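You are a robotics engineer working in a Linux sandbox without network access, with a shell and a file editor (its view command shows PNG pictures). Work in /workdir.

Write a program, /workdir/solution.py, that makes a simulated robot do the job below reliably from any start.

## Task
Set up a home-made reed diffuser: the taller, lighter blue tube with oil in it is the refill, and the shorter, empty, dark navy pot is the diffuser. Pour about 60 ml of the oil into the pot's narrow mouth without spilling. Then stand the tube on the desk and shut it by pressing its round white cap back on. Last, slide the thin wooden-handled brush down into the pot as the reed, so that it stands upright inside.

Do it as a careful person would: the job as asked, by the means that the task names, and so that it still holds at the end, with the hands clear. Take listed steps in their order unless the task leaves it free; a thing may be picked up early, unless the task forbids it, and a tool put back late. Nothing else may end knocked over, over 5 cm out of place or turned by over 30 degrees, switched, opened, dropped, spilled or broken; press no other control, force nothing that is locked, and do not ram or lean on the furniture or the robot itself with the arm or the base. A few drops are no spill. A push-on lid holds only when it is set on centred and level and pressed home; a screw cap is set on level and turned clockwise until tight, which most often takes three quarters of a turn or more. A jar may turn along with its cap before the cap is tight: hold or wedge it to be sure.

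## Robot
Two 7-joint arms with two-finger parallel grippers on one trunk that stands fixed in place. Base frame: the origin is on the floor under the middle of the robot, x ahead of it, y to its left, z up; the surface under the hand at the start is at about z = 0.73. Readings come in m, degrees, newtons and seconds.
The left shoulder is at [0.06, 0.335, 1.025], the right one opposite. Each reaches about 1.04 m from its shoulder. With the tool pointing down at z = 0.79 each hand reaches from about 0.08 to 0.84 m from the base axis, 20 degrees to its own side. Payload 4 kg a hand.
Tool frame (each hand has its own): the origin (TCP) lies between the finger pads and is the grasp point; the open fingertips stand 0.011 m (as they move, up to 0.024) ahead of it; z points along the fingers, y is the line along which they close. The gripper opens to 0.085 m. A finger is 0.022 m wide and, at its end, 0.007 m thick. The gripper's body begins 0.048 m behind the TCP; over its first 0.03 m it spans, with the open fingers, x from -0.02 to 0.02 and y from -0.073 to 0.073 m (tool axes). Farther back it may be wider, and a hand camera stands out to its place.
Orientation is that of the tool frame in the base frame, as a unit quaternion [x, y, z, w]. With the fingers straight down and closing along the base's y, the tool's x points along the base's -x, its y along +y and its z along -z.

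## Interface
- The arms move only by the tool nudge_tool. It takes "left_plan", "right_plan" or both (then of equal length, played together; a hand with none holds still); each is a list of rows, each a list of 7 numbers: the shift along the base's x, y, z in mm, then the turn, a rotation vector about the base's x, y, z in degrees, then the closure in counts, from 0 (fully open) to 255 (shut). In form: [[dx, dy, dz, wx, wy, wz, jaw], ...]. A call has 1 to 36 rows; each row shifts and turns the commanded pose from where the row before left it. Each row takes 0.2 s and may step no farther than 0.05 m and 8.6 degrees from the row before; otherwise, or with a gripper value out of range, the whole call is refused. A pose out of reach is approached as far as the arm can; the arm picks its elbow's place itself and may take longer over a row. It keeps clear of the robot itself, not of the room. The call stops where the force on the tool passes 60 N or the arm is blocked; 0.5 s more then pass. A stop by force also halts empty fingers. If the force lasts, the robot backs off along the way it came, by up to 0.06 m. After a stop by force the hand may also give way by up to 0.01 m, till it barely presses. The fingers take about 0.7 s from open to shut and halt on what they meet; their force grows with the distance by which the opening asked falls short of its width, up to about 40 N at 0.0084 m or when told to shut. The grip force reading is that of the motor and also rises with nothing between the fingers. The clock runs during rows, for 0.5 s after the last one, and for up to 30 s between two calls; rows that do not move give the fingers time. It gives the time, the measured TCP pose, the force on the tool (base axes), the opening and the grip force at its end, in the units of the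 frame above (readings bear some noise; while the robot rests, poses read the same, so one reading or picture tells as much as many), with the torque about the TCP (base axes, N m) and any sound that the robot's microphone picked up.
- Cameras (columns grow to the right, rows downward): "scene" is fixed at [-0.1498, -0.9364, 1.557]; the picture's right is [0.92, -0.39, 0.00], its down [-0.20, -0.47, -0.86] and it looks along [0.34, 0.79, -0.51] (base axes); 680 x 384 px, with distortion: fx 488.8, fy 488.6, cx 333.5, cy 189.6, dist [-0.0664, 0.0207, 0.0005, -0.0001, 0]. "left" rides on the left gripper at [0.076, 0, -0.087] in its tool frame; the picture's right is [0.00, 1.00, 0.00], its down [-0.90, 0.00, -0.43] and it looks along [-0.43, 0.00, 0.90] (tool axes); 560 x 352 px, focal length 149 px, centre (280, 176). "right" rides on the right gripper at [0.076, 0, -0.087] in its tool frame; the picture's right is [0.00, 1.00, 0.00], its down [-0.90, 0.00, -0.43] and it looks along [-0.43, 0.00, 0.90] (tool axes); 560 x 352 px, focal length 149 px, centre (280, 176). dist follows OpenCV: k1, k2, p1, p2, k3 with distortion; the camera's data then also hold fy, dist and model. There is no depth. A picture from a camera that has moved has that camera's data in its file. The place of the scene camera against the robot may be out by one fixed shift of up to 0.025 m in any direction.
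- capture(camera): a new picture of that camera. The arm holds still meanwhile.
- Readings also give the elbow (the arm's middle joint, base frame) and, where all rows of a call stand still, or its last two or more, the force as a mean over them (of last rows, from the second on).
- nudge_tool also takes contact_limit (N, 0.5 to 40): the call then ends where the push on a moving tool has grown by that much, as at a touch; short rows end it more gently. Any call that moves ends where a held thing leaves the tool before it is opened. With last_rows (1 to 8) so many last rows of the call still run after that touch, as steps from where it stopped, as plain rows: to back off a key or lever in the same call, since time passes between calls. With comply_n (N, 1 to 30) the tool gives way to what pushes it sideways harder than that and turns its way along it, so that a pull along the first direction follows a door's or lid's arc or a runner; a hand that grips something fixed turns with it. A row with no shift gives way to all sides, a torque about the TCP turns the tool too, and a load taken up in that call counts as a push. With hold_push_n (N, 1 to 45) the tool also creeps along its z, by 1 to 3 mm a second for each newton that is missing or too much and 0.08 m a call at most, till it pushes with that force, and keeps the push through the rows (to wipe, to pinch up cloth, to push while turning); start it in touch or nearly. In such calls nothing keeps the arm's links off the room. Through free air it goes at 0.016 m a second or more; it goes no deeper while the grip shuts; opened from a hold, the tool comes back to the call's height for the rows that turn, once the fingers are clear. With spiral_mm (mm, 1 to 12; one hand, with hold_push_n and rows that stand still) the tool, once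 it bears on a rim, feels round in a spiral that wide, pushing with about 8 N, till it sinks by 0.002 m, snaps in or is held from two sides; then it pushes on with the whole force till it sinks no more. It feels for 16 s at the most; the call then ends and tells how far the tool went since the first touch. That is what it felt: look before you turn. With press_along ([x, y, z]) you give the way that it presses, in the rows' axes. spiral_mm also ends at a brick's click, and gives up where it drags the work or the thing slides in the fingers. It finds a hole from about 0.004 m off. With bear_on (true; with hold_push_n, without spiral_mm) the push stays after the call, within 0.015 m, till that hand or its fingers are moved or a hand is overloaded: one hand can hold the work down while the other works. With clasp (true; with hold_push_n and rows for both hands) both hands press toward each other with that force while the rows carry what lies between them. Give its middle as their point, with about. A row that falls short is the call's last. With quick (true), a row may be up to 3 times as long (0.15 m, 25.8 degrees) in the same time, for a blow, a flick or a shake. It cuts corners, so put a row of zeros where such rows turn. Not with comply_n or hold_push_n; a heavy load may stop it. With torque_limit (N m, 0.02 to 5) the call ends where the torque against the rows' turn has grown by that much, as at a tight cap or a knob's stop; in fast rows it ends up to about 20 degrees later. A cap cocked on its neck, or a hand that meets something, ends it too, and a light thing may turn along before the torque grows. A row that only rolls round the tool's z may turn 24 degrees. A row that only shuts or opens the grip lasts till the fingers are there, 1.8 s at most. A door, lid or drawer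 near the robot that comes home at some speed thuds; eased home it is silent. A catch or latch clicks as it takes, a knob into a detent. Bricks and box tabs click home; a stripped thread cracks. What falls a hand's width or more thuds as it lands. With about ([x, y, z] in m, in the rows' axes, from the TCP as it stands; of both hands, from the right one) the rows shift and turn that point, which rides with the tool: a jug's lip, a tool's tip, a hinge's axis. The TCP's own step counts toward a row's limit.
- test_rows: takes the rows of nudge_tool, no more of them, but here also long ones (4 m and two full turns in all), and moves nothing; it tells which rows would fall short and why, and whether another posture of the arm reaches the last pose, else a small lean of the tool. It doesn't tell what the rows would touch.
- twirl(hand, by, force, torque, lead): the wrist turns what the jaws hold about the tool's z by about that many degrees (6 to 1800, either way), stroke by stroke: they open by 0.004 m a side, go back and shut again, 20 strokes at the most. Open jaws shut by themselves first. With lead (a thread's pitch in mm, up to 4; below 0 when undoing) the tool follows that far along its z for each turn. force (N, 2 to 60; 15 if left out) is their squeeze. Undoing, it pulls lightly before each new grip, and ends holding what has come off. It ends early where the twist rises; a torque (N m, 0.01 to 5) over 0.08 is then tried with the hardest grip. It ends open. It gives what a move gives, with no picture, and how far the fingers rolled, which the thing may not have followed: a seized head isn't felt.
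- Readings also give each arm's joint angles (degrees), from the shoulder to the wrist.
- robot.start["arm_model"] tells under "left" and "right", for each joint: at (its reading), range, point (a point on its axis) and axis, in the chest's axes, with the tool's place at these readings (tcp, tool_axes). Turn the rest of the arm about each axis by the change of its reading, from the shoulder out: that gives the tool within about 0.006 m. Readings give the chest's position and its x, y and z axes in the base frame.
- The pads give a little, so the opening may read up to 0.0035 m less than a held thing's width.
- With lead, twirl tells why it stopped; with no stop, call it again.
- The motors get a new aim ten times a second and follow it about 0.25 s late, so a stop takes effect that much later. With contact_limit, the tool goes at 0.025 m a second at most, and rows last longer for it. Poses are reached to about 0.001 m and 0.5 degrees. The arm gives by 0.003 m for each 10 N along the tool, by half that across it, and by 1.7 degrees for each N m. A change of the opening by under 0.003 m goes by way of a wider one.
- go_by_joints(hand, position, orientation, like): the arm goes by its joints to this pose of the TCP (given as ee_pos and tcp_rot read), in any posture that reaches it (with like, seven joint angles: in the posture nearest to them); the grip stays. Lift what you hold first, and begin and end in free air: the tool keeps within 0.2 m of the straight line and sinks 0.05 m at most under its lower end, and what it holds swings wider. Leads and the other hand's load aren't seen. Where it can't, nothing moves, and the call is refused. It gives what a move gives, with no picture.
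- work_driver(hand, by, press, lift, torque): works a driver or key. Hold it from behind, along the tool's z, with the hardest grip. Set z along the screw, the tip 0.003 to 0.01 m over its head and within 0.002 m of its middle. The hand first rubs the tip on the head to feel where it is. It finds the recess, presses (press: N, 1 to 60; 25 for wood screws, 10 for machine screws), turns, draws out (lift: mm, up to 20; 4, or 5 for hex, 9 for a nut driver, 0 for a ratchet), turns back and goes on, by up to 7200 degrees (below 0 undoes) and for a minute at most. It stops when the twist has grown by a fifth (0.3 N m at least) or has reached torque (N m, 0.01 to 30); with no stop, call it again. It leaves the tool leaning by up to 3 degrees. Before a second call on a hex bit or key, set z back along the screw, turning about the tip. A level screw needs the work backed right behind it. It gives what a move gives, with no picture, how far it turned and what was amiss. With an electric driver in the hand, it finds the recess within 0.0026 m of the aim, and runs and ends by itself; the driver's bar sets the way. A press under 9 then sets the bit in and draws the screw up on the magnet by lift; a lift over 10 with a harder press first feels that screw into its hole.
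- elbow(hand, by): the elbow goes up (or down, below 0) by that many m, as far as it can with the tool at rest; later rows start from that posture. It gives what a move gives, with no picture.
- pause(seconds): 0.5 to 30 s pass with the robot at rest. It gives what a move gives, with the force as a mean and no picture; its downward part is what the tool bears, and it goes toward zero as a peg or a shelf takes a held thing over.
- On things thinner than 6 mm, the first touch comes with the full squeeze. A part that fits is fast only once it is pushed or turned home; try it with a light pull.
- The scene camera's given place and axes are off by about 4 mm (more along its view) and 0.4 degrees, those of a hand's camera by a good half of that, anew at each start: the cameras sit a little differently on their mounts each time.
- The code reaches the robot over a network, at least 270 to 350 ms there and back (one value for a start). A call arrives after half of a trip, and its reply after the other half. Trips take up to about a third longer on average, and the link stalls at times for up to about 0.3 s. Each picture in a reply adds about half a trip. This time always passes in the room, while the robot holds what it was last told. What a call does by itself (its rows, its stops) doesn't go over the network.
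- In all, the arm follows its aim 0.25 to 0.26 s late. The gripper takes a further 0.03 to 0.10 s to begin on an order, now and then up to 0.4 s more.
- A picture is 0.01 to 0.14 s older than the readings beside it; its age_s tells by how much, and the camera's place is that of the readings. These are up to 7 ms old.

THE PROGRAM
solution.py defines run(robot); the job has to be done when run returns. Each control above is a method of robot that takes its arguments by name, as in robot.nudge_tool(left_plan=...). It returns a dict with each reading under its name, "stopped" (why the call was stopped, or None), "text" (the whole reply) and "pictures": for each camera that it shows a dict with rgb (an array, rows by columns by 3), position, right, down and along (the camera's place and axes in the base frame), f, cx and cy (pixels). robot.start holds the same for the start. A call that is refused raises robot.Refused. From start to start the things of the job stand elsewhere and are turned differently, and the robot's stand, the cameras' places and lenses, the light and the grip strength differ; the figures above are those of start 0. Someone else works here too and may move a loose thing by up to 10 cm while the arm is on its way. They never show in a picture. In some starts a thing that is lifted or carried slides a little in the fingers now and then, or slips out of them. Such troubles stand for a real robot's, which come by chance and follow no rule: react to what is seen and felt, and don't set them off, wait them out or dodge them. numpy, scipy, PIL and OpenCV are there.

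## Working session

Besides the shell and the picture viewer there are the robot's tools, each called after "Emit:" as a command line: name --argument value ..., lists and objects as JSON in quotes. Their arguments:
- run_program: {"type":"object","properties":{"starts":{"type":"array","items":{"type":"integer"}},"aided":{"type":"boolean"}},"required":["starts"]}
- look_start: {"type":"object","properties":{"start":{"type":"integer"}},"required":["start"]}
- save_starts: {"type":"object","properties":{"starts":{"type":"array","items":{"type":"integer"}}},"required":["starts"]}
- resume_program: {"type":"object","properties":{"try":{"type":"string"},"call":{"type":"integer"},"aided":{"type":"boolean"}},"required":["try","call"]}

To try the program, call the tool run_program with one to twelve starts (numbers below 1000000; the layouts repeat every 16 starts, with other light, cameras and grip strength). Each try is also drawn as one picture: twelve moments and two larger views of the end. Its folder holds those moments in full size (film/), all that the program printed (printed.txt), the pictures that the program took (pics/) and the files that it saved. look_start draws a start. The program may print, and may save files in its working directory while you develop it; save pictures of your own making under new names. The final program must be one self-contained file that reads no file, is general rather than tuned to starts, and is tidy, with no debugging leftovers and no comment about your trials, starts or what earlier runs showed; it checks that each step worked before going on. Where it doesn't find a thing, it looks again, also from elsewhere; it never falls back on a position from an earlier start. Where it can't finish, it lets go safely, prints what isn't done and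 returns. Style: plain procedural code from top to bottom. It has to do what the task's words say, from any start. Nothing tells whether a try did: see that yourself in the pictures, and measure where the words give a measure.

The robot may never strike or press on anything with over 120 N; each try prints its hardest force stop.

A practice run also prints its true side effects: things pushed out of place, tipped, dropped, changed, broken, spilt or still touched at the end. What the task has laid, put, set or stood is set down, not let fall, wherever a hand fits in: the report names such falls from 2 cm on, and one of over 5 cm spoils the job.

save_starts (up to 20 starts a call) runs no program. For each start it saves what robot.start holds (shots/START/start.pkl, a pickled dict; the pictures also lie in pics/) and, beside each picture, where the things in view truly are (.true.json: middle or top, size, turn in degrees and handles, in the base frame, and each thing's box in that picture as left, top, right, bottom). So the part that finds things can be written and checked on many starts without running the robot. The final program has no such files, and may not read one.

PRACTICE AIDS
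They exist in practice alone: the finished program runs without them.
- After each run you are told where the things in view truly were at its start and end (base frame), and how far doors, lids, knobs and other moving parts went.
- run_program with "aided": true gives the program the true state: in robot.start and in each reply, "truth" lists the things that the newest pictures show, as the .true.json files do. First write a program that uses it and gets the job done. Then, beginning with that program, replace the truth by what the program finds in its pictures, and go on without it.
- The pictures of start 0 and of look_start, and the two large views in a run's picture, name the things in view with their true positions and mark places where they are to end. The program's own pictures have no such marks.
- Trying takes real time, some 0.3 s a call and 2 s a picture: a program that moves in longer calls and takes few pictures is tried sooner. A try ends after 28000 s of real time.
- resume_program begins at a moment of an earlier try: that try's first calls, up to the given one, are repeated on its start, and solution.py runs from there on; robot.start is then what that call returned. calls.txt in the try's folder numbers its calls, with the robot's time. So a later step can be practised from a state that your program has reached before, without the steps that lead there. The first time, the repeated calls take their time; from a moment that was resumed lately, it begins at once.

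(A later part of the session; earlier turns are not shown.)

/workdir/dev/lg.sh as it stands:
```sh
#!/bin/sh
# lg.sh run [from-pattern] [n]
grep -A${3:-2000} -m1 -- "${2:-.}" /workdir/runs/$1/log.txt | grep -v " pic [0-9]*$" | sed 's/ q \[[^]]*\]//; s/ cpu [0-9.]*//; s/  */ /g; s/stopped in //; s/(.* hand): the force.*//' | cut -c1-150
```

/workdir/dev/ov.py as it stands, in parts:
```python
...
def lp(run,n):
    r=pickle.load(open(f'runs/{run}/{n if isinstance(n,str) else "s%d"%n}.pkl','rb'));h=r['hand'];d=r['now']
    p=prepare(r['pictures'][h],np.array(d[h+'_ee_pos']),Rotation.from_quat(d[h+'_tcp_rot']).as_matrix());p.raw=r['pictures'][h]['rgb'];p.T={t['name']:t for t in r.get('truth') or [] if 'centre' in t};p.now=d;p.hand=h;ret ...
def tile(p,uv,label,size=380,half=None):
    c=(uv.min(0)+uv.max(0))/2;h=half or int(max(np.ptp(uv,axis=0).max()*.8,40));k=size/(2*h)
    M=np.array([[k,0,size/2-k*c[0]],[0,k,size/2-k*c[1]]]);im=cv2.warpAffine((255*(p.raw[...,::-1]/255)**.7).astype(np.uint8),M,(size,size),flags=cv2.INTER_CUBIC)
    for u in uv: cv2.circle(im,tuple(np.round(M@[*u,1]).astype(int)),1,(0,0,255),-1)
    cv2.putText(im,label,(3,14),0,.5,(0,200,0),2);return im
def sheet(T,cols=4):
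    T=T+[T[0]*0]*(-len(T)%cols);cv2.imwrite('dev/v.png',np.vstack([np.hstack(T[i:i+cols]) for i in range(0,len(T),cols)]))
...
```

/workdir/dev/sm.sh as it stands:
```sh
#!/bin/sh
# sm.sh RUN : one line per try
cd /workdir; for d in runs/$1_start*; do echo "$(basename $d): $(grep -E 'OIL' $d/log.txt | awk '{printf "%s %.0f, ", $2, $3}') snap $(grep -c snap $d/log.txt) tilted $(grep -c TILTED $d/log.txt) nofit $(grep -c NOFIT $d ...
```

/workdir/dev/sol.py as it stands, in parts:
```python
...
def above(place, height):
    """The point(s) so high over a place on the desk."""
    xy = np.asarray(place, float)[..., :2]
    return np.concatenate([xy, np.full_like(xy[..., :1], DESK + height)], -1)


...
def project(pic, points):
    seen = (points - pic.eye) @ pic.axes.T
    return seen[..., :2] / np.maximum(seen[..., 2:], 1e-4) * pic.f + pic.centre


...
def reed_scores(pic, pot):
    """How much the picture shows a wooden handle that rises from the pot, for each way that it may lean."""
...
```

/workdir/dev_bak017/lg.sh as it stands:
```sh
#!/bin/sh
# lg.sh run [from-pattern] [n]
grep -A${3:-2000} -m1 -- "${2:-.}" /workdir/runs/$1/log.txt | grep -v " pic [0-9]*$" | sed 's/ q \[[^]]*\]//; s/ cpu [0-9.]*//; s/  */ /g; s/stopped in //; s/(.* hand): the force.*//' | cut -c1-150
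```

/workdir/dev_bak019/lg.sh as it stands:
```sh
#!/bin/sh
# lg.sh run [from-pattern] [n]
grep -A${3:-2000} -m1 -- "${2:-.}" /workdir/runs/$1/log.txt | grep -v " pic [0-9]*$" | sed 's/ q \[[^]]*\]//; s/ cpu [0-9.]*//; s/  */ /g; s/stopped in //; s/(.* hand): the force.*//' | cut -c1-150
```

Emit:
run_program --starts '[19,30,32,33,34,35,36,37,38,39,40,41]' --aided true

```text
start 19: the program ran to its end; ended at 356 s after 144 calls; force stops 0; side effects: none; picture: runs/025_start19/film.png
truly, at the start (base frame, m): ball tube middle [0.485, -0.064, 0.797], turned -47.0 degrees; brush pot middle [0.393, 0.196, 0.785], turned 116.0 degrees; dusting brush middle [0.4, -0.222, 0.734], turned -180.0 degrees; brush pot top [0.393, 0.196, 0.736], turned 116.0 degrees; ball tube cap middle [0.35, -0.15, 0.741], turned 180.0 degrees; table tennis ball middle [0.57, -0.115, 0.754], turned -15.0 degrees; table tennis ball middle [0.585, -0.18, 0.754], turned 179.0 degrees; table tennis ball middle [0.598, -0.07, 0.754], turned -112.0 degrees; table tennis ball middle [0.64, -0.125, 0.754], turned 82.0 degrees; ball tray middle [0.61, -0.13, 0.746], turned 180.0 degrees; cracked ball middle [0.646, -0.197, 0.751], turned -83.0 degrees
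truly, at the end (base frame, m): ball tube middle [0.5, -0.028, 0.797], turned -48.0 degrees; brush pot middle [0.393, 0.196, 0.785], turned 116.0 degrees; dusting brush middle [0.384, 0.178, 0.834], turned 142.0 degrees; brush pot top [0.393, 0.196, 0.736], turned 116.0 degrees; mug middle [0.57, 0.3, 0.777], turned -140.0 degrees; ball tube cap middle [0.5, -0.028, 0.868], turned -180.0 degrees; table tennis ball middle [0.585, -0.18, 0.754], turned 179.0 degrees; usb stick middle [0.586, -0.325, 0.734], turned -110.0 degrees; cracked ball middle [0.646, -0.197, 0.751], turned -83.0 degrees; sponge middle [0.545, 0.13, 0.746]; table tennis ball middle [0.57, -0.115, 0.754], turned -15.0 degrees; table tennis ball middle [0.64, -0.125, 0.754], turned 82.0 degrees; ball tray middle [0.61, -0.13, 0.746], turned 180.0 degrees; table tennis ball middle [0.598, -0.07, 0.754], turned -112.0 degrees; plastic tub middle [0.817, 0.012, 0.956], turned 180.0 degrees; table tennis ball middle [0.65, -0.065, 0.754], turned 151.0 degrees
truly, parts that move: top pedestal drawer slides from 0 (shut) to 455 (open) mm: 0 at the start, 0 to 0 on the way, 0 at the end

start 30: the program ran to its end; ended at 374 s after 148 calls; force stops 0; side effects: none; picture: runs/025_start30/film.png
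truly, at the start (base frame, m): ball tube middle [0.489, -0.12, 0.797], turned -121.0 degrees; brush pot middle [0.347, 0.058, 0.785], turned -38.0 degrees; dusting brush middle [0.4, -0.222, 0.734], turned -180.0 degrees; brush pot top [0.347, 0.058, 0.736], turned -38.0 degrees; sponge middle [0.545, 0.13, 0.746]; table tennis ball middle [0.585, -0.18, 0.754], turned 179.0 degrees; usb stick middle [0.586, -0.325, 0.734], turned -110.0 degrees; table tennis ball middle [0.57, -0.115, 0.754], turned -15.0 degrees; ball tube cap middle [0.35, -0.15, 0.741], turned 180.0 degrees; cracked ball middle [0.646, -0.197, 0.751], turned -83.0 degrees; table tennis ball middle [0.598, -0.07, 0.754], turned -112.0 degrees; mug middle [0.57, 0.3, 0.777], turned -140.0 degrees; plastic tub middle [0.817, 0.012, 0.956], turned 180.0 degrees; table tennis ball middle [0.64, -0.125, 0.754], turned 82.0 degrees; ball tray middle [0.61, -0.13, 0.746], turned 180.0 degrees; table tennis ball middle [0.65, -0.065, 0.754], turned 151.0 degrees
truly, at the end (base frame, m): ball tube middle [0.493, -0.097, 0.797], turned -126.0 degrees; brush pot middle [0.347, 0.058, 0.785], turned -38.0 degrees; dusting brush middle [0.329, 0.051, 0.834], turned 117.0 degrees; brush pot top [0.347, 0.058, 0.736], turned -38.0 degrees; ball tube cap middle [0.493, -0.097, 0.869], turned -180.0 degrees; mug middle [0.57, 0.3, 0.777], turned -140.0 degrees; table tennis ball middle [0.585, -0.18, 0.754], turned 179.0 degrees; usb stick middle [0.586, -0.325, 0.734], turned -110.0 degrees; cracked ball middle [0.646, -0.197, 0.751], turned -83.0 degrees; table tennis ball middle [0.57, -0.115, 0.754], turned -15.0 degrees; sponge middle [0.545, 0.13, 0.746]; table tennis ball middle [0.64, -0.125, 0.754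], turned 82.0 degrees; ball tray middle [0.61, -0.13, 0.746], turned 180.0 degrees; table tennis ball middle [0.598, -0.07, 0.754], turned -112.0 degrees; plastic tub middle [0.817, 0.012, 0.956], turned 180.0 degrees; table tennis ball middle [0.65, -0.065, 0.754], turned 151.0 degrees

start 32: the program ran to its end; ended at 393 s after 163 calls; force stops 0; side effects: none; picture: runs/025_start32/film.png
truly, at the start (base frame, m): ball tube middle [0.44, -0.068, 0.797], turned 120.0 degrees; brush pot middle [0.303, 0.355, 0.785], turned -98.0 degrees; dusting brush middle [0.4, -0.222, 0.734], turned -180.0 degrees; brush pot top [0.303, 0.355, 0.736], turned -98.0 degrees; table tennis ball middle [0.57, -0.115, 0.754], turned -15.0 degrees; ball tube cap middle [0.35, -0.15, 0.741], turned 180.0 degrees; table tennis ball middle [0.585, -0.18, 0.754], turned 179.0 degrees; table tennis ball middle [0.598, -0.07, 0.754], turned -112.0 degrees; table tennis ball middle [0.64, -0.125, 0.754], turned 82.0 degrees; ball tray middle [0.61, -0.13, 0.746], turned 180.0 degrees; table tennis ball middle [0.65, -0.065, 0.754], turned 151.0 degrees; cracked ball middle [0.646, -0.197, 0.751], turned -83.0 degrees; plastic tub middle [0.817, 0.012, 0.956], turned 180.0 degrees; mug middle [0.57, 0.3, 0.777], turned -140.0 degrees; usb stick middle [0.586, -0.325, 0.734], turned -110.0 degrees; sponge middle [0.545, 0.13, 0.746]
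truly, at the end (base frame, m): ball tube middle [0.479, -0.054, 0.797], turned 120.0 degrees; brush pot middle [0.303, 0.355, 0.785], turned -98.0 degrees; dusting brush middle [0.299, 0.336, 0.833], turned 160.0 degrees; brush pot top [0.303, 0.355, 0.736], turned -98.0 degrees; mug middle [0.57, 0.3, 0.777], turned -140.0 degrees; ball tube cap middle [0.479, -0.054, 0.868], turned 180.0 degrees; table tennis ball middle [0.585, -0.18, 0.754], turned 179.0 degrees; usb stick middle [0.586, -0.325, 0.734], turned -110.0 degrees; cracked ball middle [0.646, -0.197, 0.751], turned -83.0 degrees; sponge middle [0.545, 0.13, 0.746]; table tennis ball middle [0.57, -0.115, 0.754], turned -15.0 degrees; table tennis ball middle [0.64, -0.125, 0.754], turned 82.0 degrees; ball tray middle [0.61, -0.13, 0.746], turned 180.0 degrees; table tennis ball middle [0.598, -0.07, 0.754], turned -112.0 degrees; plastic tub middle [0.817, 0.012, 0.956], turned 180.0 degrees; table tennis ball middle [0.65, -0.065, 0.754], turned 151.0 degrees

start 33: the program ran to its end; ended at 403 s after 161 calls; force stops 0; side effects: none; picture: runs/025_start33/film.png
truly, at the start (base frame, m): ball tube middle [0.483, -0.156, 0.797], turned -108.0 degrees; brush pot middle [0.312, 0.259, 0.785], turned 65.0 degrees; dusting brush middle [0.4, -0.272, 0.734], turned -180.0 degrees; brush pot top [0.312, 0.259, 0.736], turned 65.0 degrees; sponge middle [0.545, 0.08, 0.746]; mug middle [0.57, 0.25, 0.777], turned -140.0 degrees; plastic tub middle [0.817, -0.038, 0.956], turned 180.0 degrees; table tennis ball middle [0.598, -0.12, 0.754], turned -112.0 degrees; ball tube cap middle [0.35, -0.2, 0.741], turned 180.0 degrees; table tennis ball middle [0.57, -0.165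, 0.754], turned -15.0 degrees; table tennis ball middle [0.65, -0.115, 0.754], turned 151.0 degrees
truly, at the end (base frame, m): ball tube middle [0.495, -0.118, 0.797], turned -108.0 degrees; brush pot middle [0.312, 0.259, 0.785], turned 65.0 degrees; dusting brush middle [0.326, 0.246, 0.833], turned -136.0 degrees; brush pot top [0.312, 0.259, 0.736], turned 65.0 degrees; ball tube cap middle [0.495, -0.118, 0.868], turned 180.0 degrees; mug middle [0.57, 0.25, 0.777], turned -140.0 degrees; table tennis ball middle [0.585, -0.23, 0.754], turned 179.0 degrees; cracked ball middle [0.646, -0.247, 0.751], turned -83.0 degrees; table tennis ball middle [0.57, -0.165, 0.754], turned -15.0 degrees; usb stick middle [0.586, -0.375, 0.734], turned -110.0 degrees; table tennis ball middle [0.64, -0.175, 0.754], turned 82.0 degrees; ball tray middle [0.61, -0.18, 0.746], turned 180.0 degrees; table tennis ball middle [0.598, -0.12, 0.754], turned -112.0 degrees; table tennis ball middle [0.65, -0.115, 0.754], turned 151.0 degrees; plastic tub middle [0.817, -0.038, 0.956], turned 180.0 degrees; sponge middle [0.545, 0.08, 0.746]

start 34: the program ran to its end; ended at 457 s after 189 calls; force stops 0; side effects: none; picture: runs/025_start34/film.png
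truly, at the start (base frame, m): ball tube middle [0.437, -0.057, 0.797], turned -86.0 degrees; brush pot middle [0.485, 0.196, 0.785], turned -75.0 degrees; dusting brush middle [0.45, -0.222, 0.734], turned -180.0 degrees; brush pot top [0.485, 0.196, 0.736], turned -75.0 degrees; sponge middle [0.595, 0.13, 0.746]; ball tube cap middle [0.4, -0.15, 0.741], turned 180.0 degrees; mug middle [0.62, 0.3, 0.777], turned -140.0 degrees
truly, at the end (base frame, m): ball tube middle [0.437, -0.019, 0.797], turned -85.0 degrees; brush pot middle [0.485, 0.196, 0.785], turned -75.0 degrees; dusting brush middle [0.466, 0.196, 0.833], turned 88.0 degrees; brush pot top [0.485, 0.196, 0.736], turned -75.0 degrees; mug middle [0.62, 0.3, 0.777], turned -140.0 degrees; ball tube cap middle [0.437, -0.019, 0.868], turned -180.0 degrees; table tennis ball middle [0.635, -0.18, 0.754], turned 179.0 degrees; usb stick middle [0.636, -0.325, 0.734], turned -110.0 degrees; cracked ball middle [0.696, -0.197, 0.751], turned -83.0 degrees; sponge middle [0.595, 0.13, 0.746]; table tennis ball middle [0.62, -0.115, 0.754], turned -15.0 degrees; table tennis ball middle [0.69, -0.125, 0.754], turned 82.0 degrees; ball tray middle [0.66, -0.13, 0.746], turned 180.0 degrees; table tennis ball middle [0.648, -0.07, 0.754], turned -112.0 degrees; table tennis ball middle [0.7, -0.065, 0.754], turned 151.0 degrees
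While capping the tube, the cap has slipped in the fingers.

start 35: the program ran to its end; ended at 356 s after 144 calls; force stops 0; side effects: none; picture: runs/025_start35/film.png
truly, at the start (base frame, m): ball tube middle [0.485, -0.064, 0.797], turned -47.0 degrees; brush pot middle [0.393, 0.196, 0.785], turned 116.0 degrees; dusting brush middle [0.4, -0.222, 0.734], turned -180.0 degrees; brush pot top [0.393, 0.196, 0.736], turned 116.0 degrees; sponge middle [0.545, 0.13, 0.746]; mug middle [0.57, 0.3, 0.777], turned -140.0 degrees; ball tube cap middle [0.35, -0.15, 0.741], turned 180.0 degrees
truly, at the end (base frame, m): ball tube middle [0.486, -0.026, 0.797], turned -52.0 degrees; brush pot middle [0.393, 0.196, 0.785], turned 116.0 degrees; dusting brush middle [0.382, 0.179, 0.834], turned 144.0 degrees; brush pot top [0.393, 0.196, 0.736], turned 116.0 degrees; mug middle [0.57, 0.3, 0.777], turned -140.0 degrees; ball tube cap middle [0.486, -0.026, 0.869], turned -180.0 degrees; table tennis ball middle [0.585, -0.18, 0.754], turned 179.0 degrees; usb stick middle [0.586, -0.325, 0.734], turned -110.0 degrees; cracked ball middle [0.646, -0.197, 0.751], turned -83.0 degrees; sponge middle [0.545, 0.13, 0.746]; table tennis ball middle [0.57, -0.115, 0.754], turned -15.0 degrees; table tennis ball middle [0.64, -0.125, 0.754], turned 82.0 degrees; ball tray middle [0.61, -0.13, 0.746], turned 180.0 degrees; table tennis ball middle [0.598, -0.07, 0.754], turned -112.0 degrees; plastic tub middle [0.817, 0.012, 0.956], turned 180.0 degrees; table tennis ball middle [0.65, -0.065, 0.754], turned 151.0 degrees
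truly, parts that move: top pedestal drawer slides from 0 (shut) to 455 (open) mm: 0 at the start, 0 to 0 on the way, 0 at the end

start 36: the program ran to its end; ended at 432 s after 167 calls; force stops 0; side effects: none; picture: runs/025_start36/film.png
truly, at the start (base frame, m): ball tube middle [0.454, -0.153, 0.797], turned 92.0 degrees; brush pot middle [0.322, 0.301, 0.785], turned 2.0 degrees; dusting brush middle [0.4, -0.272, 0.734], turned -180.0 degrees; brush pot top [0.322, 0.301, 0.736], turned 2.0 degrees; mug middle [0.57, 0.25, 0.777], turned -140.0 degrees; sponge middle [0.545, 0.08, 0.746]; ball tube cap middle [0.35, -0.2, 0.741], turned 180.0 degrees
truly, at the end (base frame, m): ball tube middle [0.488, -0.151, 0.797], turned 97.0 degrees; brush pot middle [0.322, 0.301, 0.785], turned 2.0 degrees; dusting brush middle [0.323, 0.281, 0.834], turned -166.0 degrees; brush pot top [0.322, 0.301, 0.736], turned 2.0 degrees; ball tube cap middle [0.489, -0.151, 0.869], turned 180.0 degrees; mug middle [0.57, 0.25, 0.777], turned -140.0 degrees; table tennis ball middle [0.585, -0.23, 0.754], turned 179.0 degrees; cracked ball middle [0.646, -0.247, 0.751], turned -83.0 degrees; table tennis ball middle [0.57, -0.165, 0.754], turned -15.0 degrees; usb stick middle [0.586, -0.375, 0.734], turned -110.0 degrees; table tennis ball middle [0.64, -0.175, 0.754], turned 82.0 degrees; ball tray middle [0.61, -0.18, 0.746], turned 180.0 degrees; table tennis ball middle [0.598, -0.12, 0.754], turned -112.0 degrees; table tennis ball middle [0.65, -0.115, 0.754], turned 151.0 degrees; sponge middle [0.545, 0.08, 0.746]

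start 37: the program ran to its end; ended at 393 s after 157 calls; force stops 0; side effects: none; picture: runs/025_start37/film.png
truly, at the start (base frame, m): ball tube middle [0.417, -0.045, 0.797], turned -155.0 degrees; brush pot middle [0.52, 0.017, 0.785], turned 85.0 degrees; dusting brush middle [0.4, -0.222, 0.734], turned -180.0 degrees; brush pot top [0.52, 0.017, 0.736], turned 85.0 degrees; ball tube cap middle [0.35, -0.15, 0.741], turned 180.0 degrees; table tennis ball middle [0.585, -0.18, 0.754], turned 179.0 degrees; table tennis ball middle [0.57, -0.115, 0.754], turned -15.0 degrees; table tennis ball middle [0.598, -0.07, 0.754], turned -112.0 degrees; cracked ball middle [0.646, -0.197, 0.751], turned -83.0 degrees; usb stick middle [0.586, -0.325, 0.734], turned -110.0 degrees; ball tray middle [0.61, -0.13, 0.746], turned -180.0 degrees; table tennis ball middle [0.64, -0.125, 0.754], turned 82.0 degrees; table tennis ball middle [0.65, -0.065, 0.754], turned 151.0 degrees
truly, at the end (base frame, m): ball tube middle [0.418, -0.009, 0.797], turned -156.0 degrees; brush pot middle [0.52, 0.017, 0.785], turned 85.0 degrees; dusting brush middle [0.528, 0.0, 0.833], turned -153.0 degrees; brush pot top [0.52, 0.017, 0.736], turned 85.0 degrees; mug middle [0.57, 0.3, 0.777], turned -140.0 degrees; table tennis ball middle [0.585, -0.18, 0.754], turned 179.0 degrees; usb stick middle [0.586, -0.325, 0.734], turned -110.0 degrees; cracked ball middle [0.646, -0.197, 0.751], turned -83.0 degrees; ball tube cap middle [0.418, -0.009, 0.868], turned 180.0 degrees; sponge middle [0.545, 0.13, 0.746]; table tennis ball middle [0.57, -0.115, 0.754], turned -15.0 degrees; table tennis ball middle [0.64, -0.125, 0.754], turned 82.0 degrees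; ball tray middle [0.61, -0.13, 0.746], turned -180.0 degrees; table tennis ball middle [0.598, -0.07, 0.754], turned -112.0 degrees; table tennis ball middle [0.65, -0.065, 0.754], turned 151.0 degrees

start 38: the program ran to its end; ended at 427 s after 173 calls; force stops 0; side effects: none; picture: runs/025_start38/film.png
truly, at the start (base frame, m): ball tube middle [0.376, -0.015, 0.797], turned 63.0 degrees; brush pot middle [0.279, 0.028, 0.785], turned 151.0 degrees; dusting brush middle [0.4, -0.222, 0.734], turned -180.0 degrees; brush pot top [0.279, 0.028, 0.736], turned 151.0 degrees; ball tube cap middle [0.35, -0.15, 0.741], turned 180.0 degrees; table tennis ball middle [0.585, -0.18, 0.754], turned 179.0 degrees; table tennis ball middle [0.57, -0.115, 0.754], turned -15.0 degrees
truly, at the end (base frame, m): ball tube middle [0.394, 0.026, 0.797], turned 64.0 degrees; brush pot middle [0.279, 0.028, 0.785], turned 151.0 degrees; dusting brush middle [0.262, 0.036, 0.833], turned 71.0 degrees; brush pot top [0.279, 0.028, 0.736], turned 151.0 degrees; mug middle [0.57, 0.3, 0.777], turned -140.0 degrees; table tennis ball middle [0.585, -0.18, 0.754], turned 179.0 degrees; usb stick middle [0.586, -0.325, 0.734], turned -110.0 degrees; cracked ball middle [0.646, -0.197, 0.751], turned -83.0 degrees; ball tube cap middle [0.394, 0.026, 0.868], turned -180.0 degrees; sponge middle [0.545, 0.13, 0.746]; table tennis ball middle [0.57, -0.115, 0.754], turned -15.0 degrees; table tennis ball middle [0.64, -0.125, 0.754], turned 82.0 degrees; ball tray middle [0.61, -0.13, 0.746], turned 180.0 degrees; table tennis ball middle [0.598, -0.07, 0.754], turned -112.0 degrees; plastic tub middle [0.817, 0.012, 0.956], turned 180.0 degrees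; table tennis ball middle [0.65, -0.065, 0.754], turned 151.0 degrees
While bringing the brush to the pot, a move was stopped in row 1 (left hand): the held thing left the tool; the commanded pose is now the measured one.
While standing the brush in the pot, the brush does not stand in the pot.

start 39: the program ran to its end; ended at 335 s after 138 calls; force stops 0; side effects: none; picture: runs/025_start39/film.png
truly, at the start (base frame, m): ball tube middle [0.447, -0.066, 0.797], turned -112.0 degrees; brush pot middle [0.481, 0.093, 0.785], turned -67.0 degrees; dusting brush middle [0.45, -0.222, 0.734], turned -180.0 degrees; brush pot top [0.481, 0.093, 0.736], turned -67.0 degrees; ball tube cap middle [0.4, -0.15, 0.741], turned 180.0 degrees; sponge middle [0.595, 0.13, 0.746]; mug middle [0.62, 0.3, 0.777], turned -140.0 degrees
truly, at the end (base frame, m): ball tube middle [0.45, -0.027, 0.797], turned -112.0 degrees; brush pot middle [0.481, 0.093, 0.785], turned -67.0 degrees; dusting brush middle [0.463, 0.099, 0.833], turned 67.0 degrees; brush pot top [0.481, 0.093, 0.736], turned -67.0 degrees; mug middle [0.62, 0.3, 0.777], turned -140.0 degrees; ball tube cap middle [0.45, -0.027, 0.868], turned -180.0 degrees; usb stick middle [0.636, -0.325, 0.734], turned -110.0 degrees; table tennis ball middle [0.635, -0.18, 0.754], turned 179.0 degrees; cracked ball middle [0.696, -0.197, 0.751], turned -83.0 degrees; sponge middle [0.595, 0.13, 0.746]; table tennis ball middle [0.62, -0.115, 0.754], turned -15.0 degrees; table tennis ball middle [0.69, -0.125, 0.754], turned 82.0 degrees; ball tray middle [0.66, -0.13, 0.746], turned 180.0 degrees; table tennis ball middle [0.648, -0.07, 0.754], turned -112.0 degrees; table tennis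 ball middle [0.7, -0.065, 0.754], turned 151.0 degrees

start 40: the program ran to its end; ended at 347 s after 136 calls; force stops 0; side effects: none; picture: runs/025_start40/film.png
truly, at the start (base frame, m): ball tube middle [0.457, -0.074, 0.797], turned 124.0 degrees; brush pot middle [0.409, 0.01, 0.785], turned 139.0 degrees; dusting brush middle [0.4, -0.222, 0.734], turned -180.0 degrees; sponge middle [0.545, 0.13, 0.746]; ball tube cap middle [0.35, -0.15, 0.741], turned 180.0 degrees; mug middle [0.57, 0.3, 0.777], turned -140.0 degrees; table tennis ball middle [0.585, -0.18, 0.754], turned 179.0 degrees; table tennis ball middle [0.57, -0.115, 0.754], turned -15.0 degrees; plastic tub middle [0.817, 0.012, 0.956], turned 180.0 degrees; table tennis ball middle [0.598, -0.07, 0.754], turned -112.0 degrees; usb stick middle [0.586, -0.325, 0.734], turned -110.0 degrees; cracked ball middle [0.646, -0.197, 0.751], turned -83.0 degrees; table tennis ball middle [0.65, -0.065, 0.754], turned 151.0 degrees; ball tray middle [0.61, -0.13, 0.746], turned 180.0 degrees; table tennis ball middle [0.64, -0.125, 0.754], turned 82.0 degrees
truly, at the end (base frame, m): ball tube middle [0.492, -0.057, 0.797], turned 126.0 degrees; brush pot middle [0.409, 0.01, 0.785], turned 139.0 degrees; dusting brush middle [0.392, 0.002, 0.833], turned 117.0 degrees; brush pot top [0.409, 0.01, 0.736], turned 139.0 degrees; mug middle [0.57, 0.3, 0.777], turned -140.0 degrees; ball tube cap middle [0.492, -0.057, 0.868], turned 180.0 degrees; table tennis ball middle [0.585, -0.18, 0.754], turned 179.0 degrees; usb stick middle [0.586, -0.325, 0.734], turned -110.0 degrees; cracked ball middle [0.646, -0.197, 0.751], turned -83.0 degrees; sponge middle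 [0.545, 0.13, 0.746]; table tennis ball middle [0.57, -0.115, 0.754], turned -15.0 degrees; table tennis ball middle [0.64, -0.125, 0.754], turned 82.0 degrees; ball tray middle [0.61, -0.13, 0.746], turned 180.0 degrees; table tennis ball middle [0.598, -0.07, 0.754], turned -112.0 degrees; table tennis ball middle [0.65, -0.065, 0.754], turned 151.0 degrees

start 41: the program ran to its end; ended at 540 s after 238 calls; force stops 0; side effects: none; picture: runs/025_start41/film.png
truly, at the start (base frame, m): ball tube middle [0.456, -0.059, 0.797], turned -24.0 degrees; brush pot middle [0.567, -0.033, 0.785], turned -17.0 degrees; dusting brush middle [0.45, -0.272, 0.734], turned -180.0 degrees; brush pot top [0.567, -0.033, 0.736], turned -17.0 degrees; ball tube cap middle [0.4, -0.2, 0.741], turned 180.0 degrees; sponge middle [0.595, 0.08, 0.746]; table tennis ball middle [0.635, -0.23, 0.754], turned 179.0 degrees; mug middle [0.62, 0.25, 0.777], turned -140.0 degrees; table tennis ball middle [0.62, -0.165, 0.754], turned -15.0 degrees; usb stick middle [0.636, -0.375, 0.734], turned -110.0 degrees; cracked ball middle [0.696, -0.247, 0.751], turned -83.0 degrees; table tennis ball middle [0.648, -0.12, 0.754], turned -112.0 degrees; ball tray middle [0.66, -0.18, 0.746], turned 180.0 degrees; table tennis ball middle [0.69, -0.175, 0.754], turned 82.0 degrees; table tennis ball middle [0.7, -0.115, 0.754], turned 151.0 degrees
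truly, at the end (base frame, m): ball tube middle [0.455, -0.038, 0.797], turned -23.0 degrees; brush pot middle [0.567, -0.033, 0.785], turned -17.0 degrees; dusting brush middle [0.569, -0.05, 0.834], turned 90.0 degrees; brush pot top [0.567, -0.033, 0.736], turned -17.0 degrees; mug middle [0.62, 0.25, 0.777], turned -140.0 degrees; ball tube cap middle [0.455, -0.038, 0.868], turned 179.0 degrees; table tennis ball middle [0.635, -0.23, 0.754], turned 179.0 degrees; table tennis ball middle [0.62, -0.165, 0.754], turned -15.0 degrees; usb stick middle [0.636, -0.375, 0.734], turned -110.0 degrees; cracked ball middle [0.696, -0.247, 0.751], turned -83.0 degrees; table tennis ball middle [0.69, -0.175, 0.754], turned 82.0 degrees; ball tray middle [0.66, -0.18, 0.746], turned 180.0 degrees; table tennis ball middle [0.648, -0.12, 0.754], turned -112.0 degrees; sponge middle [0.595, 0.08, 0.746]; table tennis ball middle [0.7, -0.115, 0.754], turned 151.0 degrees; plastic tub middle [0.867, -0.038, 0.956], turned 180.0 degrees
While bringing the brush to the pot, a move was stopped in row 7 (right hand): the held thing left the tool; the commanded pose is now the measured one.
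While standing the brush in the pot, the brush does not stand in the pot.
While bringing the brush to the pot, the brush is not where it was.
While standing the brush in the pot, the brush does not stand in the pot.
While bringing the brush to the pot, a move was stopped in row 1 (right hand): the held thing left the tool; the commanded pose is now the measured one.
While standing the brush in the pot, the brush does not stand in the pot.
```

```bash
cd /workdir; dev/sm.sh 025; dev/lg.sh 025_start41 "left the tool" 2000 | grep -v "go_by\|test_rows\| reed " | cut -c1-140 | head -90
```

```text
025_start19: tube 152, pot 57, tube 94, est 58,  snap 1 tilted 0 nofit 0 reed 0.92 0.99 0.92 0.86  ways 2.24 0.57 1.24 
025_start30: tube 152, pot 60, tube 93, est 60,  snap 1 tilted 0 nofit 0 reed 0.95 0.88 0.58 0.97  ways 2.16 0.80 3.24 
025_start32: tube 152, pot 63, tube 94, est 60,  snap 1 tilted 0 nofit 0 reed 0.54 0.50 0.77 0.50  ways 3.64 0.63 2.33 
025_start33: tube 152, pot 61, tube 94, est 60,  snap 1 tilted 0 nofit 0 reed 0.59 0.49 0.60 0.58  ways 3.07 0.90 1.65 
025_start34: tube 152, pot 56, tube 96, est 56,  snap 1 tilted 0 nofit 0 reed 0.77 0.71 1.00 0.71  ways 1.15 0.67 0.89 2.99 
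025_start35: tube 152, pot 57, tube 95, est 57,  snap 1 tilted 0 nofit 0 reed 0.98 1.00 0.80 0.98  ways 1.89 0.66 1.23 
025_start36: tube 152, pot 60, tube 90, est 60,  snap 1 tilted 0 nofit 0 reed 0.89 0.84 0.74 0.51  ways 2.44 1.05 2.86 
025_start37: tube 152, pot 56, tube 97, est 56, pot 60, tube 92, est 60,  snap 1 tilted 0 nofit 0 reed 0.96 1.00 1.00 1.00  ways 1.09 0.66 6.29 
025_start38: tube 152, pot 63, tube 92, est 60,  snap 1 tilted 0 nofit 0 reed 0.40 0.31 0.00 0.00 0.91 0.87 1.00 0.03  ways 1.93 0.63 2.66 3.08 
025_start39: tube 152, pot 56, tube 95, est 57,  snap 1 tilted 0 nofit 0 reed 0.99 0.67 1.00 0.67  ways 1.01 1.00 3.38 
025_start40: tube 152, pot 61, tube 93, est 60,  snap 1 tilted 0 nofit 0 reed 1.00 0.95 0.95 1.00  ways 2.61 0.58 1.39 
025_start41: tube 152, pot 66, tube 88, est 63,  snap 1 tilted 0 nofit 0 reed 0.00 0.29 0.00 0.00 0.00 0.33 0.00 0.00 0.00 0.25 0.00 0.00 0.88 1.00 1.00 0.97  ways 1.08 0.73 4.55 2.68 2.21 5.78 
 c112 t268 nudge r [ 452.6 -206.2 923.6 89.3 104.9] w0.1 F [0.5, 0.5, 0.3] STOP row 7 (right hand): the held thing left the tool; the comman
!!!! While bringing the brush to the pot, a move was row 7 (right hand): the held thing left the tool; the commanded pose is now the measure
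 c113 t269 nudge r [ 452.6 -206.2 923.5 89.3 104.9] w38.9 F [-0.2, -0.06, 0.06] 
 c114 t272 nudge r [ 452.1 -192. 1100.4 89.3 104.9] w38.9 F [-0.9, -0.1, -0.5] 
 c115 t274 nudge r [ 451.9 -191.7 1100.5 89.3 104.9] w85.0 F [0.13, 0.16, -0.06] 
 search pot [566. -34.] [] 0.79 TRUE [0.567, -0.033, 0.785] tilt 0
 search brush [ 444.5 -254.5] [88.5] 1.13 TRUE [0.438, -0.256, 0.734] tilt 89
!!!! While standing the brush in the pot, the brush does not stand in the pot.
 c124 t294 nudge r [ 540.1 -299.5 1100.2 0. 90. ] w85.0 F [0.4, 0.6, -0.5] 
 c125 t296 nudge r [ 540.1 -299.5 1100.2 0. 90. ] w85.0 F [-0.16, 0.16, -0.17] 
 search pot [564. -32.] [] 0.79 TRUE [0.567, -0.033, 0.785] tilt 0
 search brush [ 444.5 -255. ] [88.1] 1.13 TRUE [0.438, -0.256, 0.734] tilt 89
 WAY 2.68 (room 1.48) right [35.1 15.8 14.1 79. 5.4 89.6 66.5] {'heading': 90.0, 'grip': [100]}
 WAY 3.19 (room 1.67) right [43. 14.5 29.8 81.4 -2.3 87.3 74.4] {'heading': 90.0, 'grip': [95]}
 c137 t320 nudge r [ 446.7 -202. 1100.3 88.1 100.1] w39.1 F [-0.05, 0.09, 0.17] 
 c138 t322 nudge r [ 444.8 -202.5 924.6 88.1 100.1] w39.1 F [0.0, 0.8, -0.1] 
 search brush [ 440.5 -249.5] [88.5] 1.15 TRUE [0.438, -0.256, 0.734] tilt 89
 c140 t329 nudge r [ 442.7 -194.9 810.7 88.1 100.1] w39.1 F [0.5, -0.1, -0.1] 
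 search brush [ 481. -254.5] [99.8] 0.21 TRUE [0.368, -0.268, 0.734] tilt 89
!!!! While bringing the brush to the pot, the brush is not where it was.
 c142 t332 nudge r [ 443.1 -186. 864.9 88.1 100. ] w39.1 F [-0.2, 0.0, -0.1] 
 c143 t335 nudge r [ 444.2 -185.5 1100.3 88.1 100. ] w39.1 F [0.0, 0.1, -0.7] 
 c144 t337 nudge r [ 444.2 -185.5 1100. 88.1 100.1] w85.3 F [-0.08, -0.08, 0.3] 
 search pot [565.5 -31.5] [] 0.78 TRUE [0.567, -0.033, 0.785] tilt 0
 search brush [ 375. -267.] [90.4] 1.10 TRUE [0.368, -0.268, 0.734] tilt 89
!!!! While standing the brush in the pot, the brush does not stand in the pot.
 c153 t358 nudge r [ 539.8 -299.8 1099.9 -0.1 90.1] w85.3 F [0.0, 0.5, 0.3] 
 c154 t359 nudge r [ 539.8 -299.8 1099.9 0. 90.1] w85.3 F [-0.15, -0.1, -0.16] 
 search pot [564.5 -33. ] [] 0.79 TRUE [0.567, -0.033, 0.785] tilt 0
 search brush [ 374.5 -266.5] [90.4] 1.12 TRUE [0.368, -0.268, 0.734] tilt 89
 WAY 2.21 (room 1.10) right [44.3 8.3 13.7 89.5 11. 90. 59.1] {'heading': 90.0, 'grip': [105]}
 WAY 2.33 (room 1.02) right [50.7 6. 25.4 91.5 6.5 87.3 64.5] {'heading': 90.0, 'grip': [100]}
 c166 t383 nudge r [ 373.5 -206.6 1099.7 90.2 104.8] w39.3 F [0.05, 0.01, 0.3] 
 c167 t385 nudge r [ 374.9 -207.6 925. 90.2 104.9] w39.3 F [-0.9, 0.1, -0.2] 
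 search brush [ 370.5 -262. ] [89.6] 1.15 TRUE [0.368, -0.268, 0.734] tilt 89
 c169 t392 nudge r [ 371. -202.1 809. 90.2 105.3] w39.3 F [-0.1, -0.5, 0.1] 
 search brush [ 371. -261.5] [89.2] 1.07 TRUE [0.368, -0.268, 0.734] tilt 89
 c171 t396 nudge r [ 371. -215.4 767.2 89.1 104.9] w39.3 F [0.1, 0.2, 0.4] 
 c172 t399 nudge r [ 371.5 -216.2 754.7 89.2 104.9] w39.3 F [0.0, -0.4, -0.1] STOP row 13 
 c173 t401 nudge r [ 371.5 -216.1 756.8 89.2 104.9] w39.3 F [-0.2, 0.2, 0.3] 
 c174 t403 nudge r [ 371.6 -216.1 756.7 89.1 104.9] w17.8 F [0.17, 0.13, 0.24] 
 c175 t404 nudge r [ 370.5 -215.7 786.1 89.1 104.9] w17.8 F [-0.2, -1.1, 1.2] 
 ferrule -3.0 sup 1.11
 load brush [-41.2 0.1 33.4] pitch 104.9 slid 3.0 tilt -0.1 at [ 369.9 -264.1 764.3] TRUE [0.369, -0.268, 0.763] tilt 89
 c177 t407 nudge r [ 372.9 -201.5 925.1 89.2 104.8] w0.0 F [0.3, -0.6, 0.1] 
 c178 t408 nudge r [ 372.7 -201.8 925.3 89.2 104.8] w0.0 F [0.1, 0.1, 0.2] STOP row 1 (right hand): the held thing left the tool; the comman
!!!! While bringing the brush to the pot, a move was row 1 (right hand): the held thing left the tool; the commanded pose is now the measure
 c179 t410 nudge r [ 372.6 -201.9 925.3 89.2 104.9] w38.9 F [-0.1, 0.13, -0.33] 
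 c180 t412 nudge r [ 371.8 -186.9 1099.1 89.2 104.8] w38.9 F [0.1, 0.1, 1.1] 
 c181 t414 nudge r [ 371.9 -187. 1098.9 89.2 104.9] w84.8 F [-0.06, 0.2, 0.02] 
 search pot [564. -30.] [] 0.82 TRUE [0.567, -0.033, 0.785] tilt 0
 search brush [ 387.5 -174.5] [91.9] 0.62 TRUE [0.383, -0.176, 0.738] tilt 89
!!!! While standing the brush in the pot, the brush does not stand in the pot.
 c190 t434 nudge l [ 539.8 300.1 1100.3 0.2 90.1] w85.2 F [0.3, 0.2, -0.2] 
 c191 t436 nudge l [ 539.8 300.1 1100.3 0.2 90.1] w85.2 F [0.39, 0.13, -0.13] 
 search pot [564.5 -31. ] [] 0.81 TRUE [0.567, -0.033, 0.785] tilt 0
 search brush [ 387.5 -174.5] [91.5] 0.66 TRUE [0.383, -0.176, 0.738] tilt 89
 WAY 5.78 (room 4.46) right [37.5 14.4 -1.6 80.6 8.3 91.1 52.1] {'heading': 90.0, 'grip': [100]}
 WAY 6.58 (room 5.12) right [45.1 11.5 13. 83.9 1.7 87.4 59. ] {'heading': 90.0, 'grip': [95]}
 c203 t459 nudge r [ 386.2 -121.1 1099.7 91.5 99.9] w39.3 F [-0.02, 0.04, 0.03] 
 c204 t462 nudge r [ 386.2 -121.1 926.2 91.5 100. ] w39.3 F [0.2, -0.9, -0.2] 
 search brush [ 384.5 -173.5] [91.5] 0.85 TRUE [0.383, -0.176, 0.738] tilt 89
 c206 t469 nudge r [ 383.3 -120.1 808.8 91.5 100. ] w39.3 F [0.7, 0.6, 0.4] 
 search brush [ 384.5 -176.5] [91.5] 0.80 TRUE [0.383, -0.176, 0.738] tilt 89
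 c208 t472 nudge r [ 383.1 -134. 767.3 91.5 100. ] w39.3 F [0.5, 0.2, -0.9] 
 c209 t476 nudge r [ 383.1 -132.7 754.2 91.5 99.9] w39.3 F [0.0, 0.4, 0.9] STOP row 15 
 c210 t478 nudge r [ 383.5 -132.7 756.7 91.5 99.9] w39.3 F [-0.4, -0.2, -0.1] 
 c211 t479 nudge r [ 383.5 -132.7 756.5 91.5 99.9] w8.5 F [-0.11, 0.01, -0.05] 
 c212 t481 nudge r [ 383.5 -133.3 787.1 91.5 99.9] w8.5 F [0.0, -0.6, 0.2] 
 ferrule -3.0 sup 1.13
 load brush [-42.4 -0.1 29.2] pitch 99.9 slid 3.0 tilt 0.0 at [ 384.6 -180.1 765.6] TRUE [0.384, -0.177, 0.768] tilt 89
 c214 t484 nudge r [ 383.6 -123.4 924.5 91.5 99.9] w8.5 F [0.3, 0.1, -0.6] 
 c215 t486 nudge r [ 563.1 -106.9 923.6 90. 90. ] w8.5 F [0.1, -0.7, -0.5] 
 ferrule -4.0 sup 1.05
 load brush [-46.4 -0.1 29.9] pitch 99.9 slid 7.0 tilt -9.9 at [ 563. -153.3 893.7] TRUE [0.562, -0.147, 0.899] tilt 78
 fit48 pic68 [ 0.7 -5. 0.1 0. ] sup 0.65
 fit49 pic68 [-0. 0. -0. 0.] sup 1.00
 top pot [569.5 -30.3 840.1] TRUE [0.567, -0.033, 0.785] tilt 0
 c217 t492 nudge r [ 570.7 -57.5 1050.2 89.8 10. ] w8.5 F [0.0, -0.1, 0.2] 
 ferrule -0.5 sup 1.17
 load brush [-46.9 -0.1 30. ] pitch 99.9 slid 7.5 tilt -89.9 at [570.6 -36.1 998.8] TRUE [0.57, -0.04, 1.007] tilt 2
 c219 t495 nudge r [ 568.8 -57.3 1010.4 89.9 10.1] w8.5 F [0.0, 0.5, 0.8] 
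 ferrule -0.5 sup 0.94
 load brush [-47.3 -0.1 30.1] pitch 99.9 slid 8.0 tilt -89.8 at [568.6 -36. 958.5] TRUE [0.568, -0.04, 0.967] tilt 2
 c221 t500 nudge r [570.6 -58.2 948.6 89.8 10.1] w8.5 F [-1.9, 0.2, 0.1] 
 c222 t504 nudge r [569.8 -71.5 896.1 89.9 5.3] w8.5 F [0.4, -0.4, -1.0] 
 c223 t508 nudge r [569.2 -70.9 875.2 89.9 5.3] w8.5 F [-0.9, -0.6, 0.0] STOP row 19 
 c225 t511 nudge r [569.2 -70.9 875.3 89.9 5.3] w39.1 F [-0.08, 0.02, -0.01] 
 c226 t513 nudge r [ 569.2 -125.5 880.4 89.9 5.4] w39.1 F [-0.9, 0.1, 0.6] 
 c227 t516 nudge r [ 570.3 -125.5 1100.8 90.2 60.1] w39.1 F [0.5, 0.2, -0.6] 
```

View /workdir/runs/025_start38/film.png

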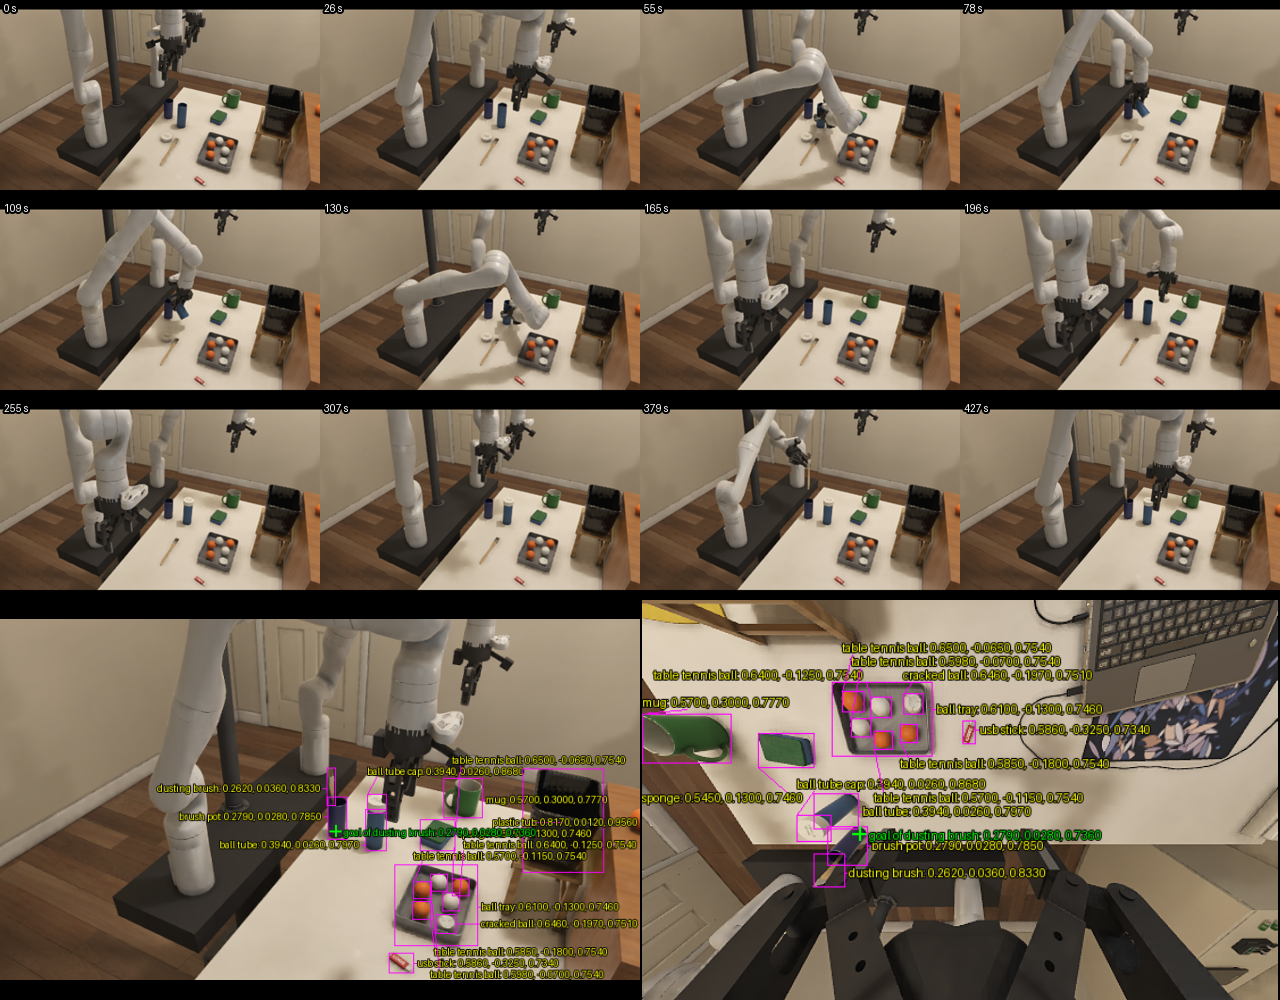

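```bash
cd /workdir && cat > dev/t29.py <<'EOF'
import sys,glob,re; sys.path.insert(0,'dev')
from ov import *
T=[]
for run in ('025_start32','025_start33'):
    N=len(glob.glob(f'runs/{run}/s*.pkl'))
    for n in range(N-3,N+1):
        p=lp(run,n);pot=np.array(lp(run,N).T['brush pot']['centre'])
        T.append(tile(p,project(p,np.array([above(pot,.0),above(pot,.11),above(pot,.2)])),f'{n} {p.hand} {reed_scores(p,pot).max():.2f}'))
sheet(T)
EOF
python dev/t29.py && grep "search pot" runs/025_start3[23]/log.txt
```

```text
runs/025_start32/log.txt:     search pot [300.5 365.5] [] 0.95 TRUE [0.303, 0.355, 0.785] tilt 0
runs/025_start32/log.txt:     search pot [301.5 363.5] [] 0.96 TRUE [0.303, 0.355, 0.785] tilt 0
runs/025_start32/log.txt:     search pot [300.5 363. ] [] 0.95 TRUE [0.303, 0.355, 0.785] tilt 0
runs/025_start32/log.txt:     search pot [302. 359.] [] 0.80 TRUE [0.303, 0.355, 0.785] tilt 0
runs/025_start33/log.txt:     search pot [312.5 260. ] [] 0.96 TRUE [0.312, 0.259, 0.785] tilt 0
runs/025_start33/log.txt:     search pot [313. 261.] [] 0.96 TRUE [0.312, 0.259, 0.785] tilt 0
runs/025_start33/log.txt:     search pot [313. 260.] [] 0.96 TRUE [0.312, 0.259, 0.785] tilt 0
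runs/025_start33/log.txt:     search pot [316. 254.] [] 0.83 TRUE [0.312, 0.259, 0.785] tilt 0
```

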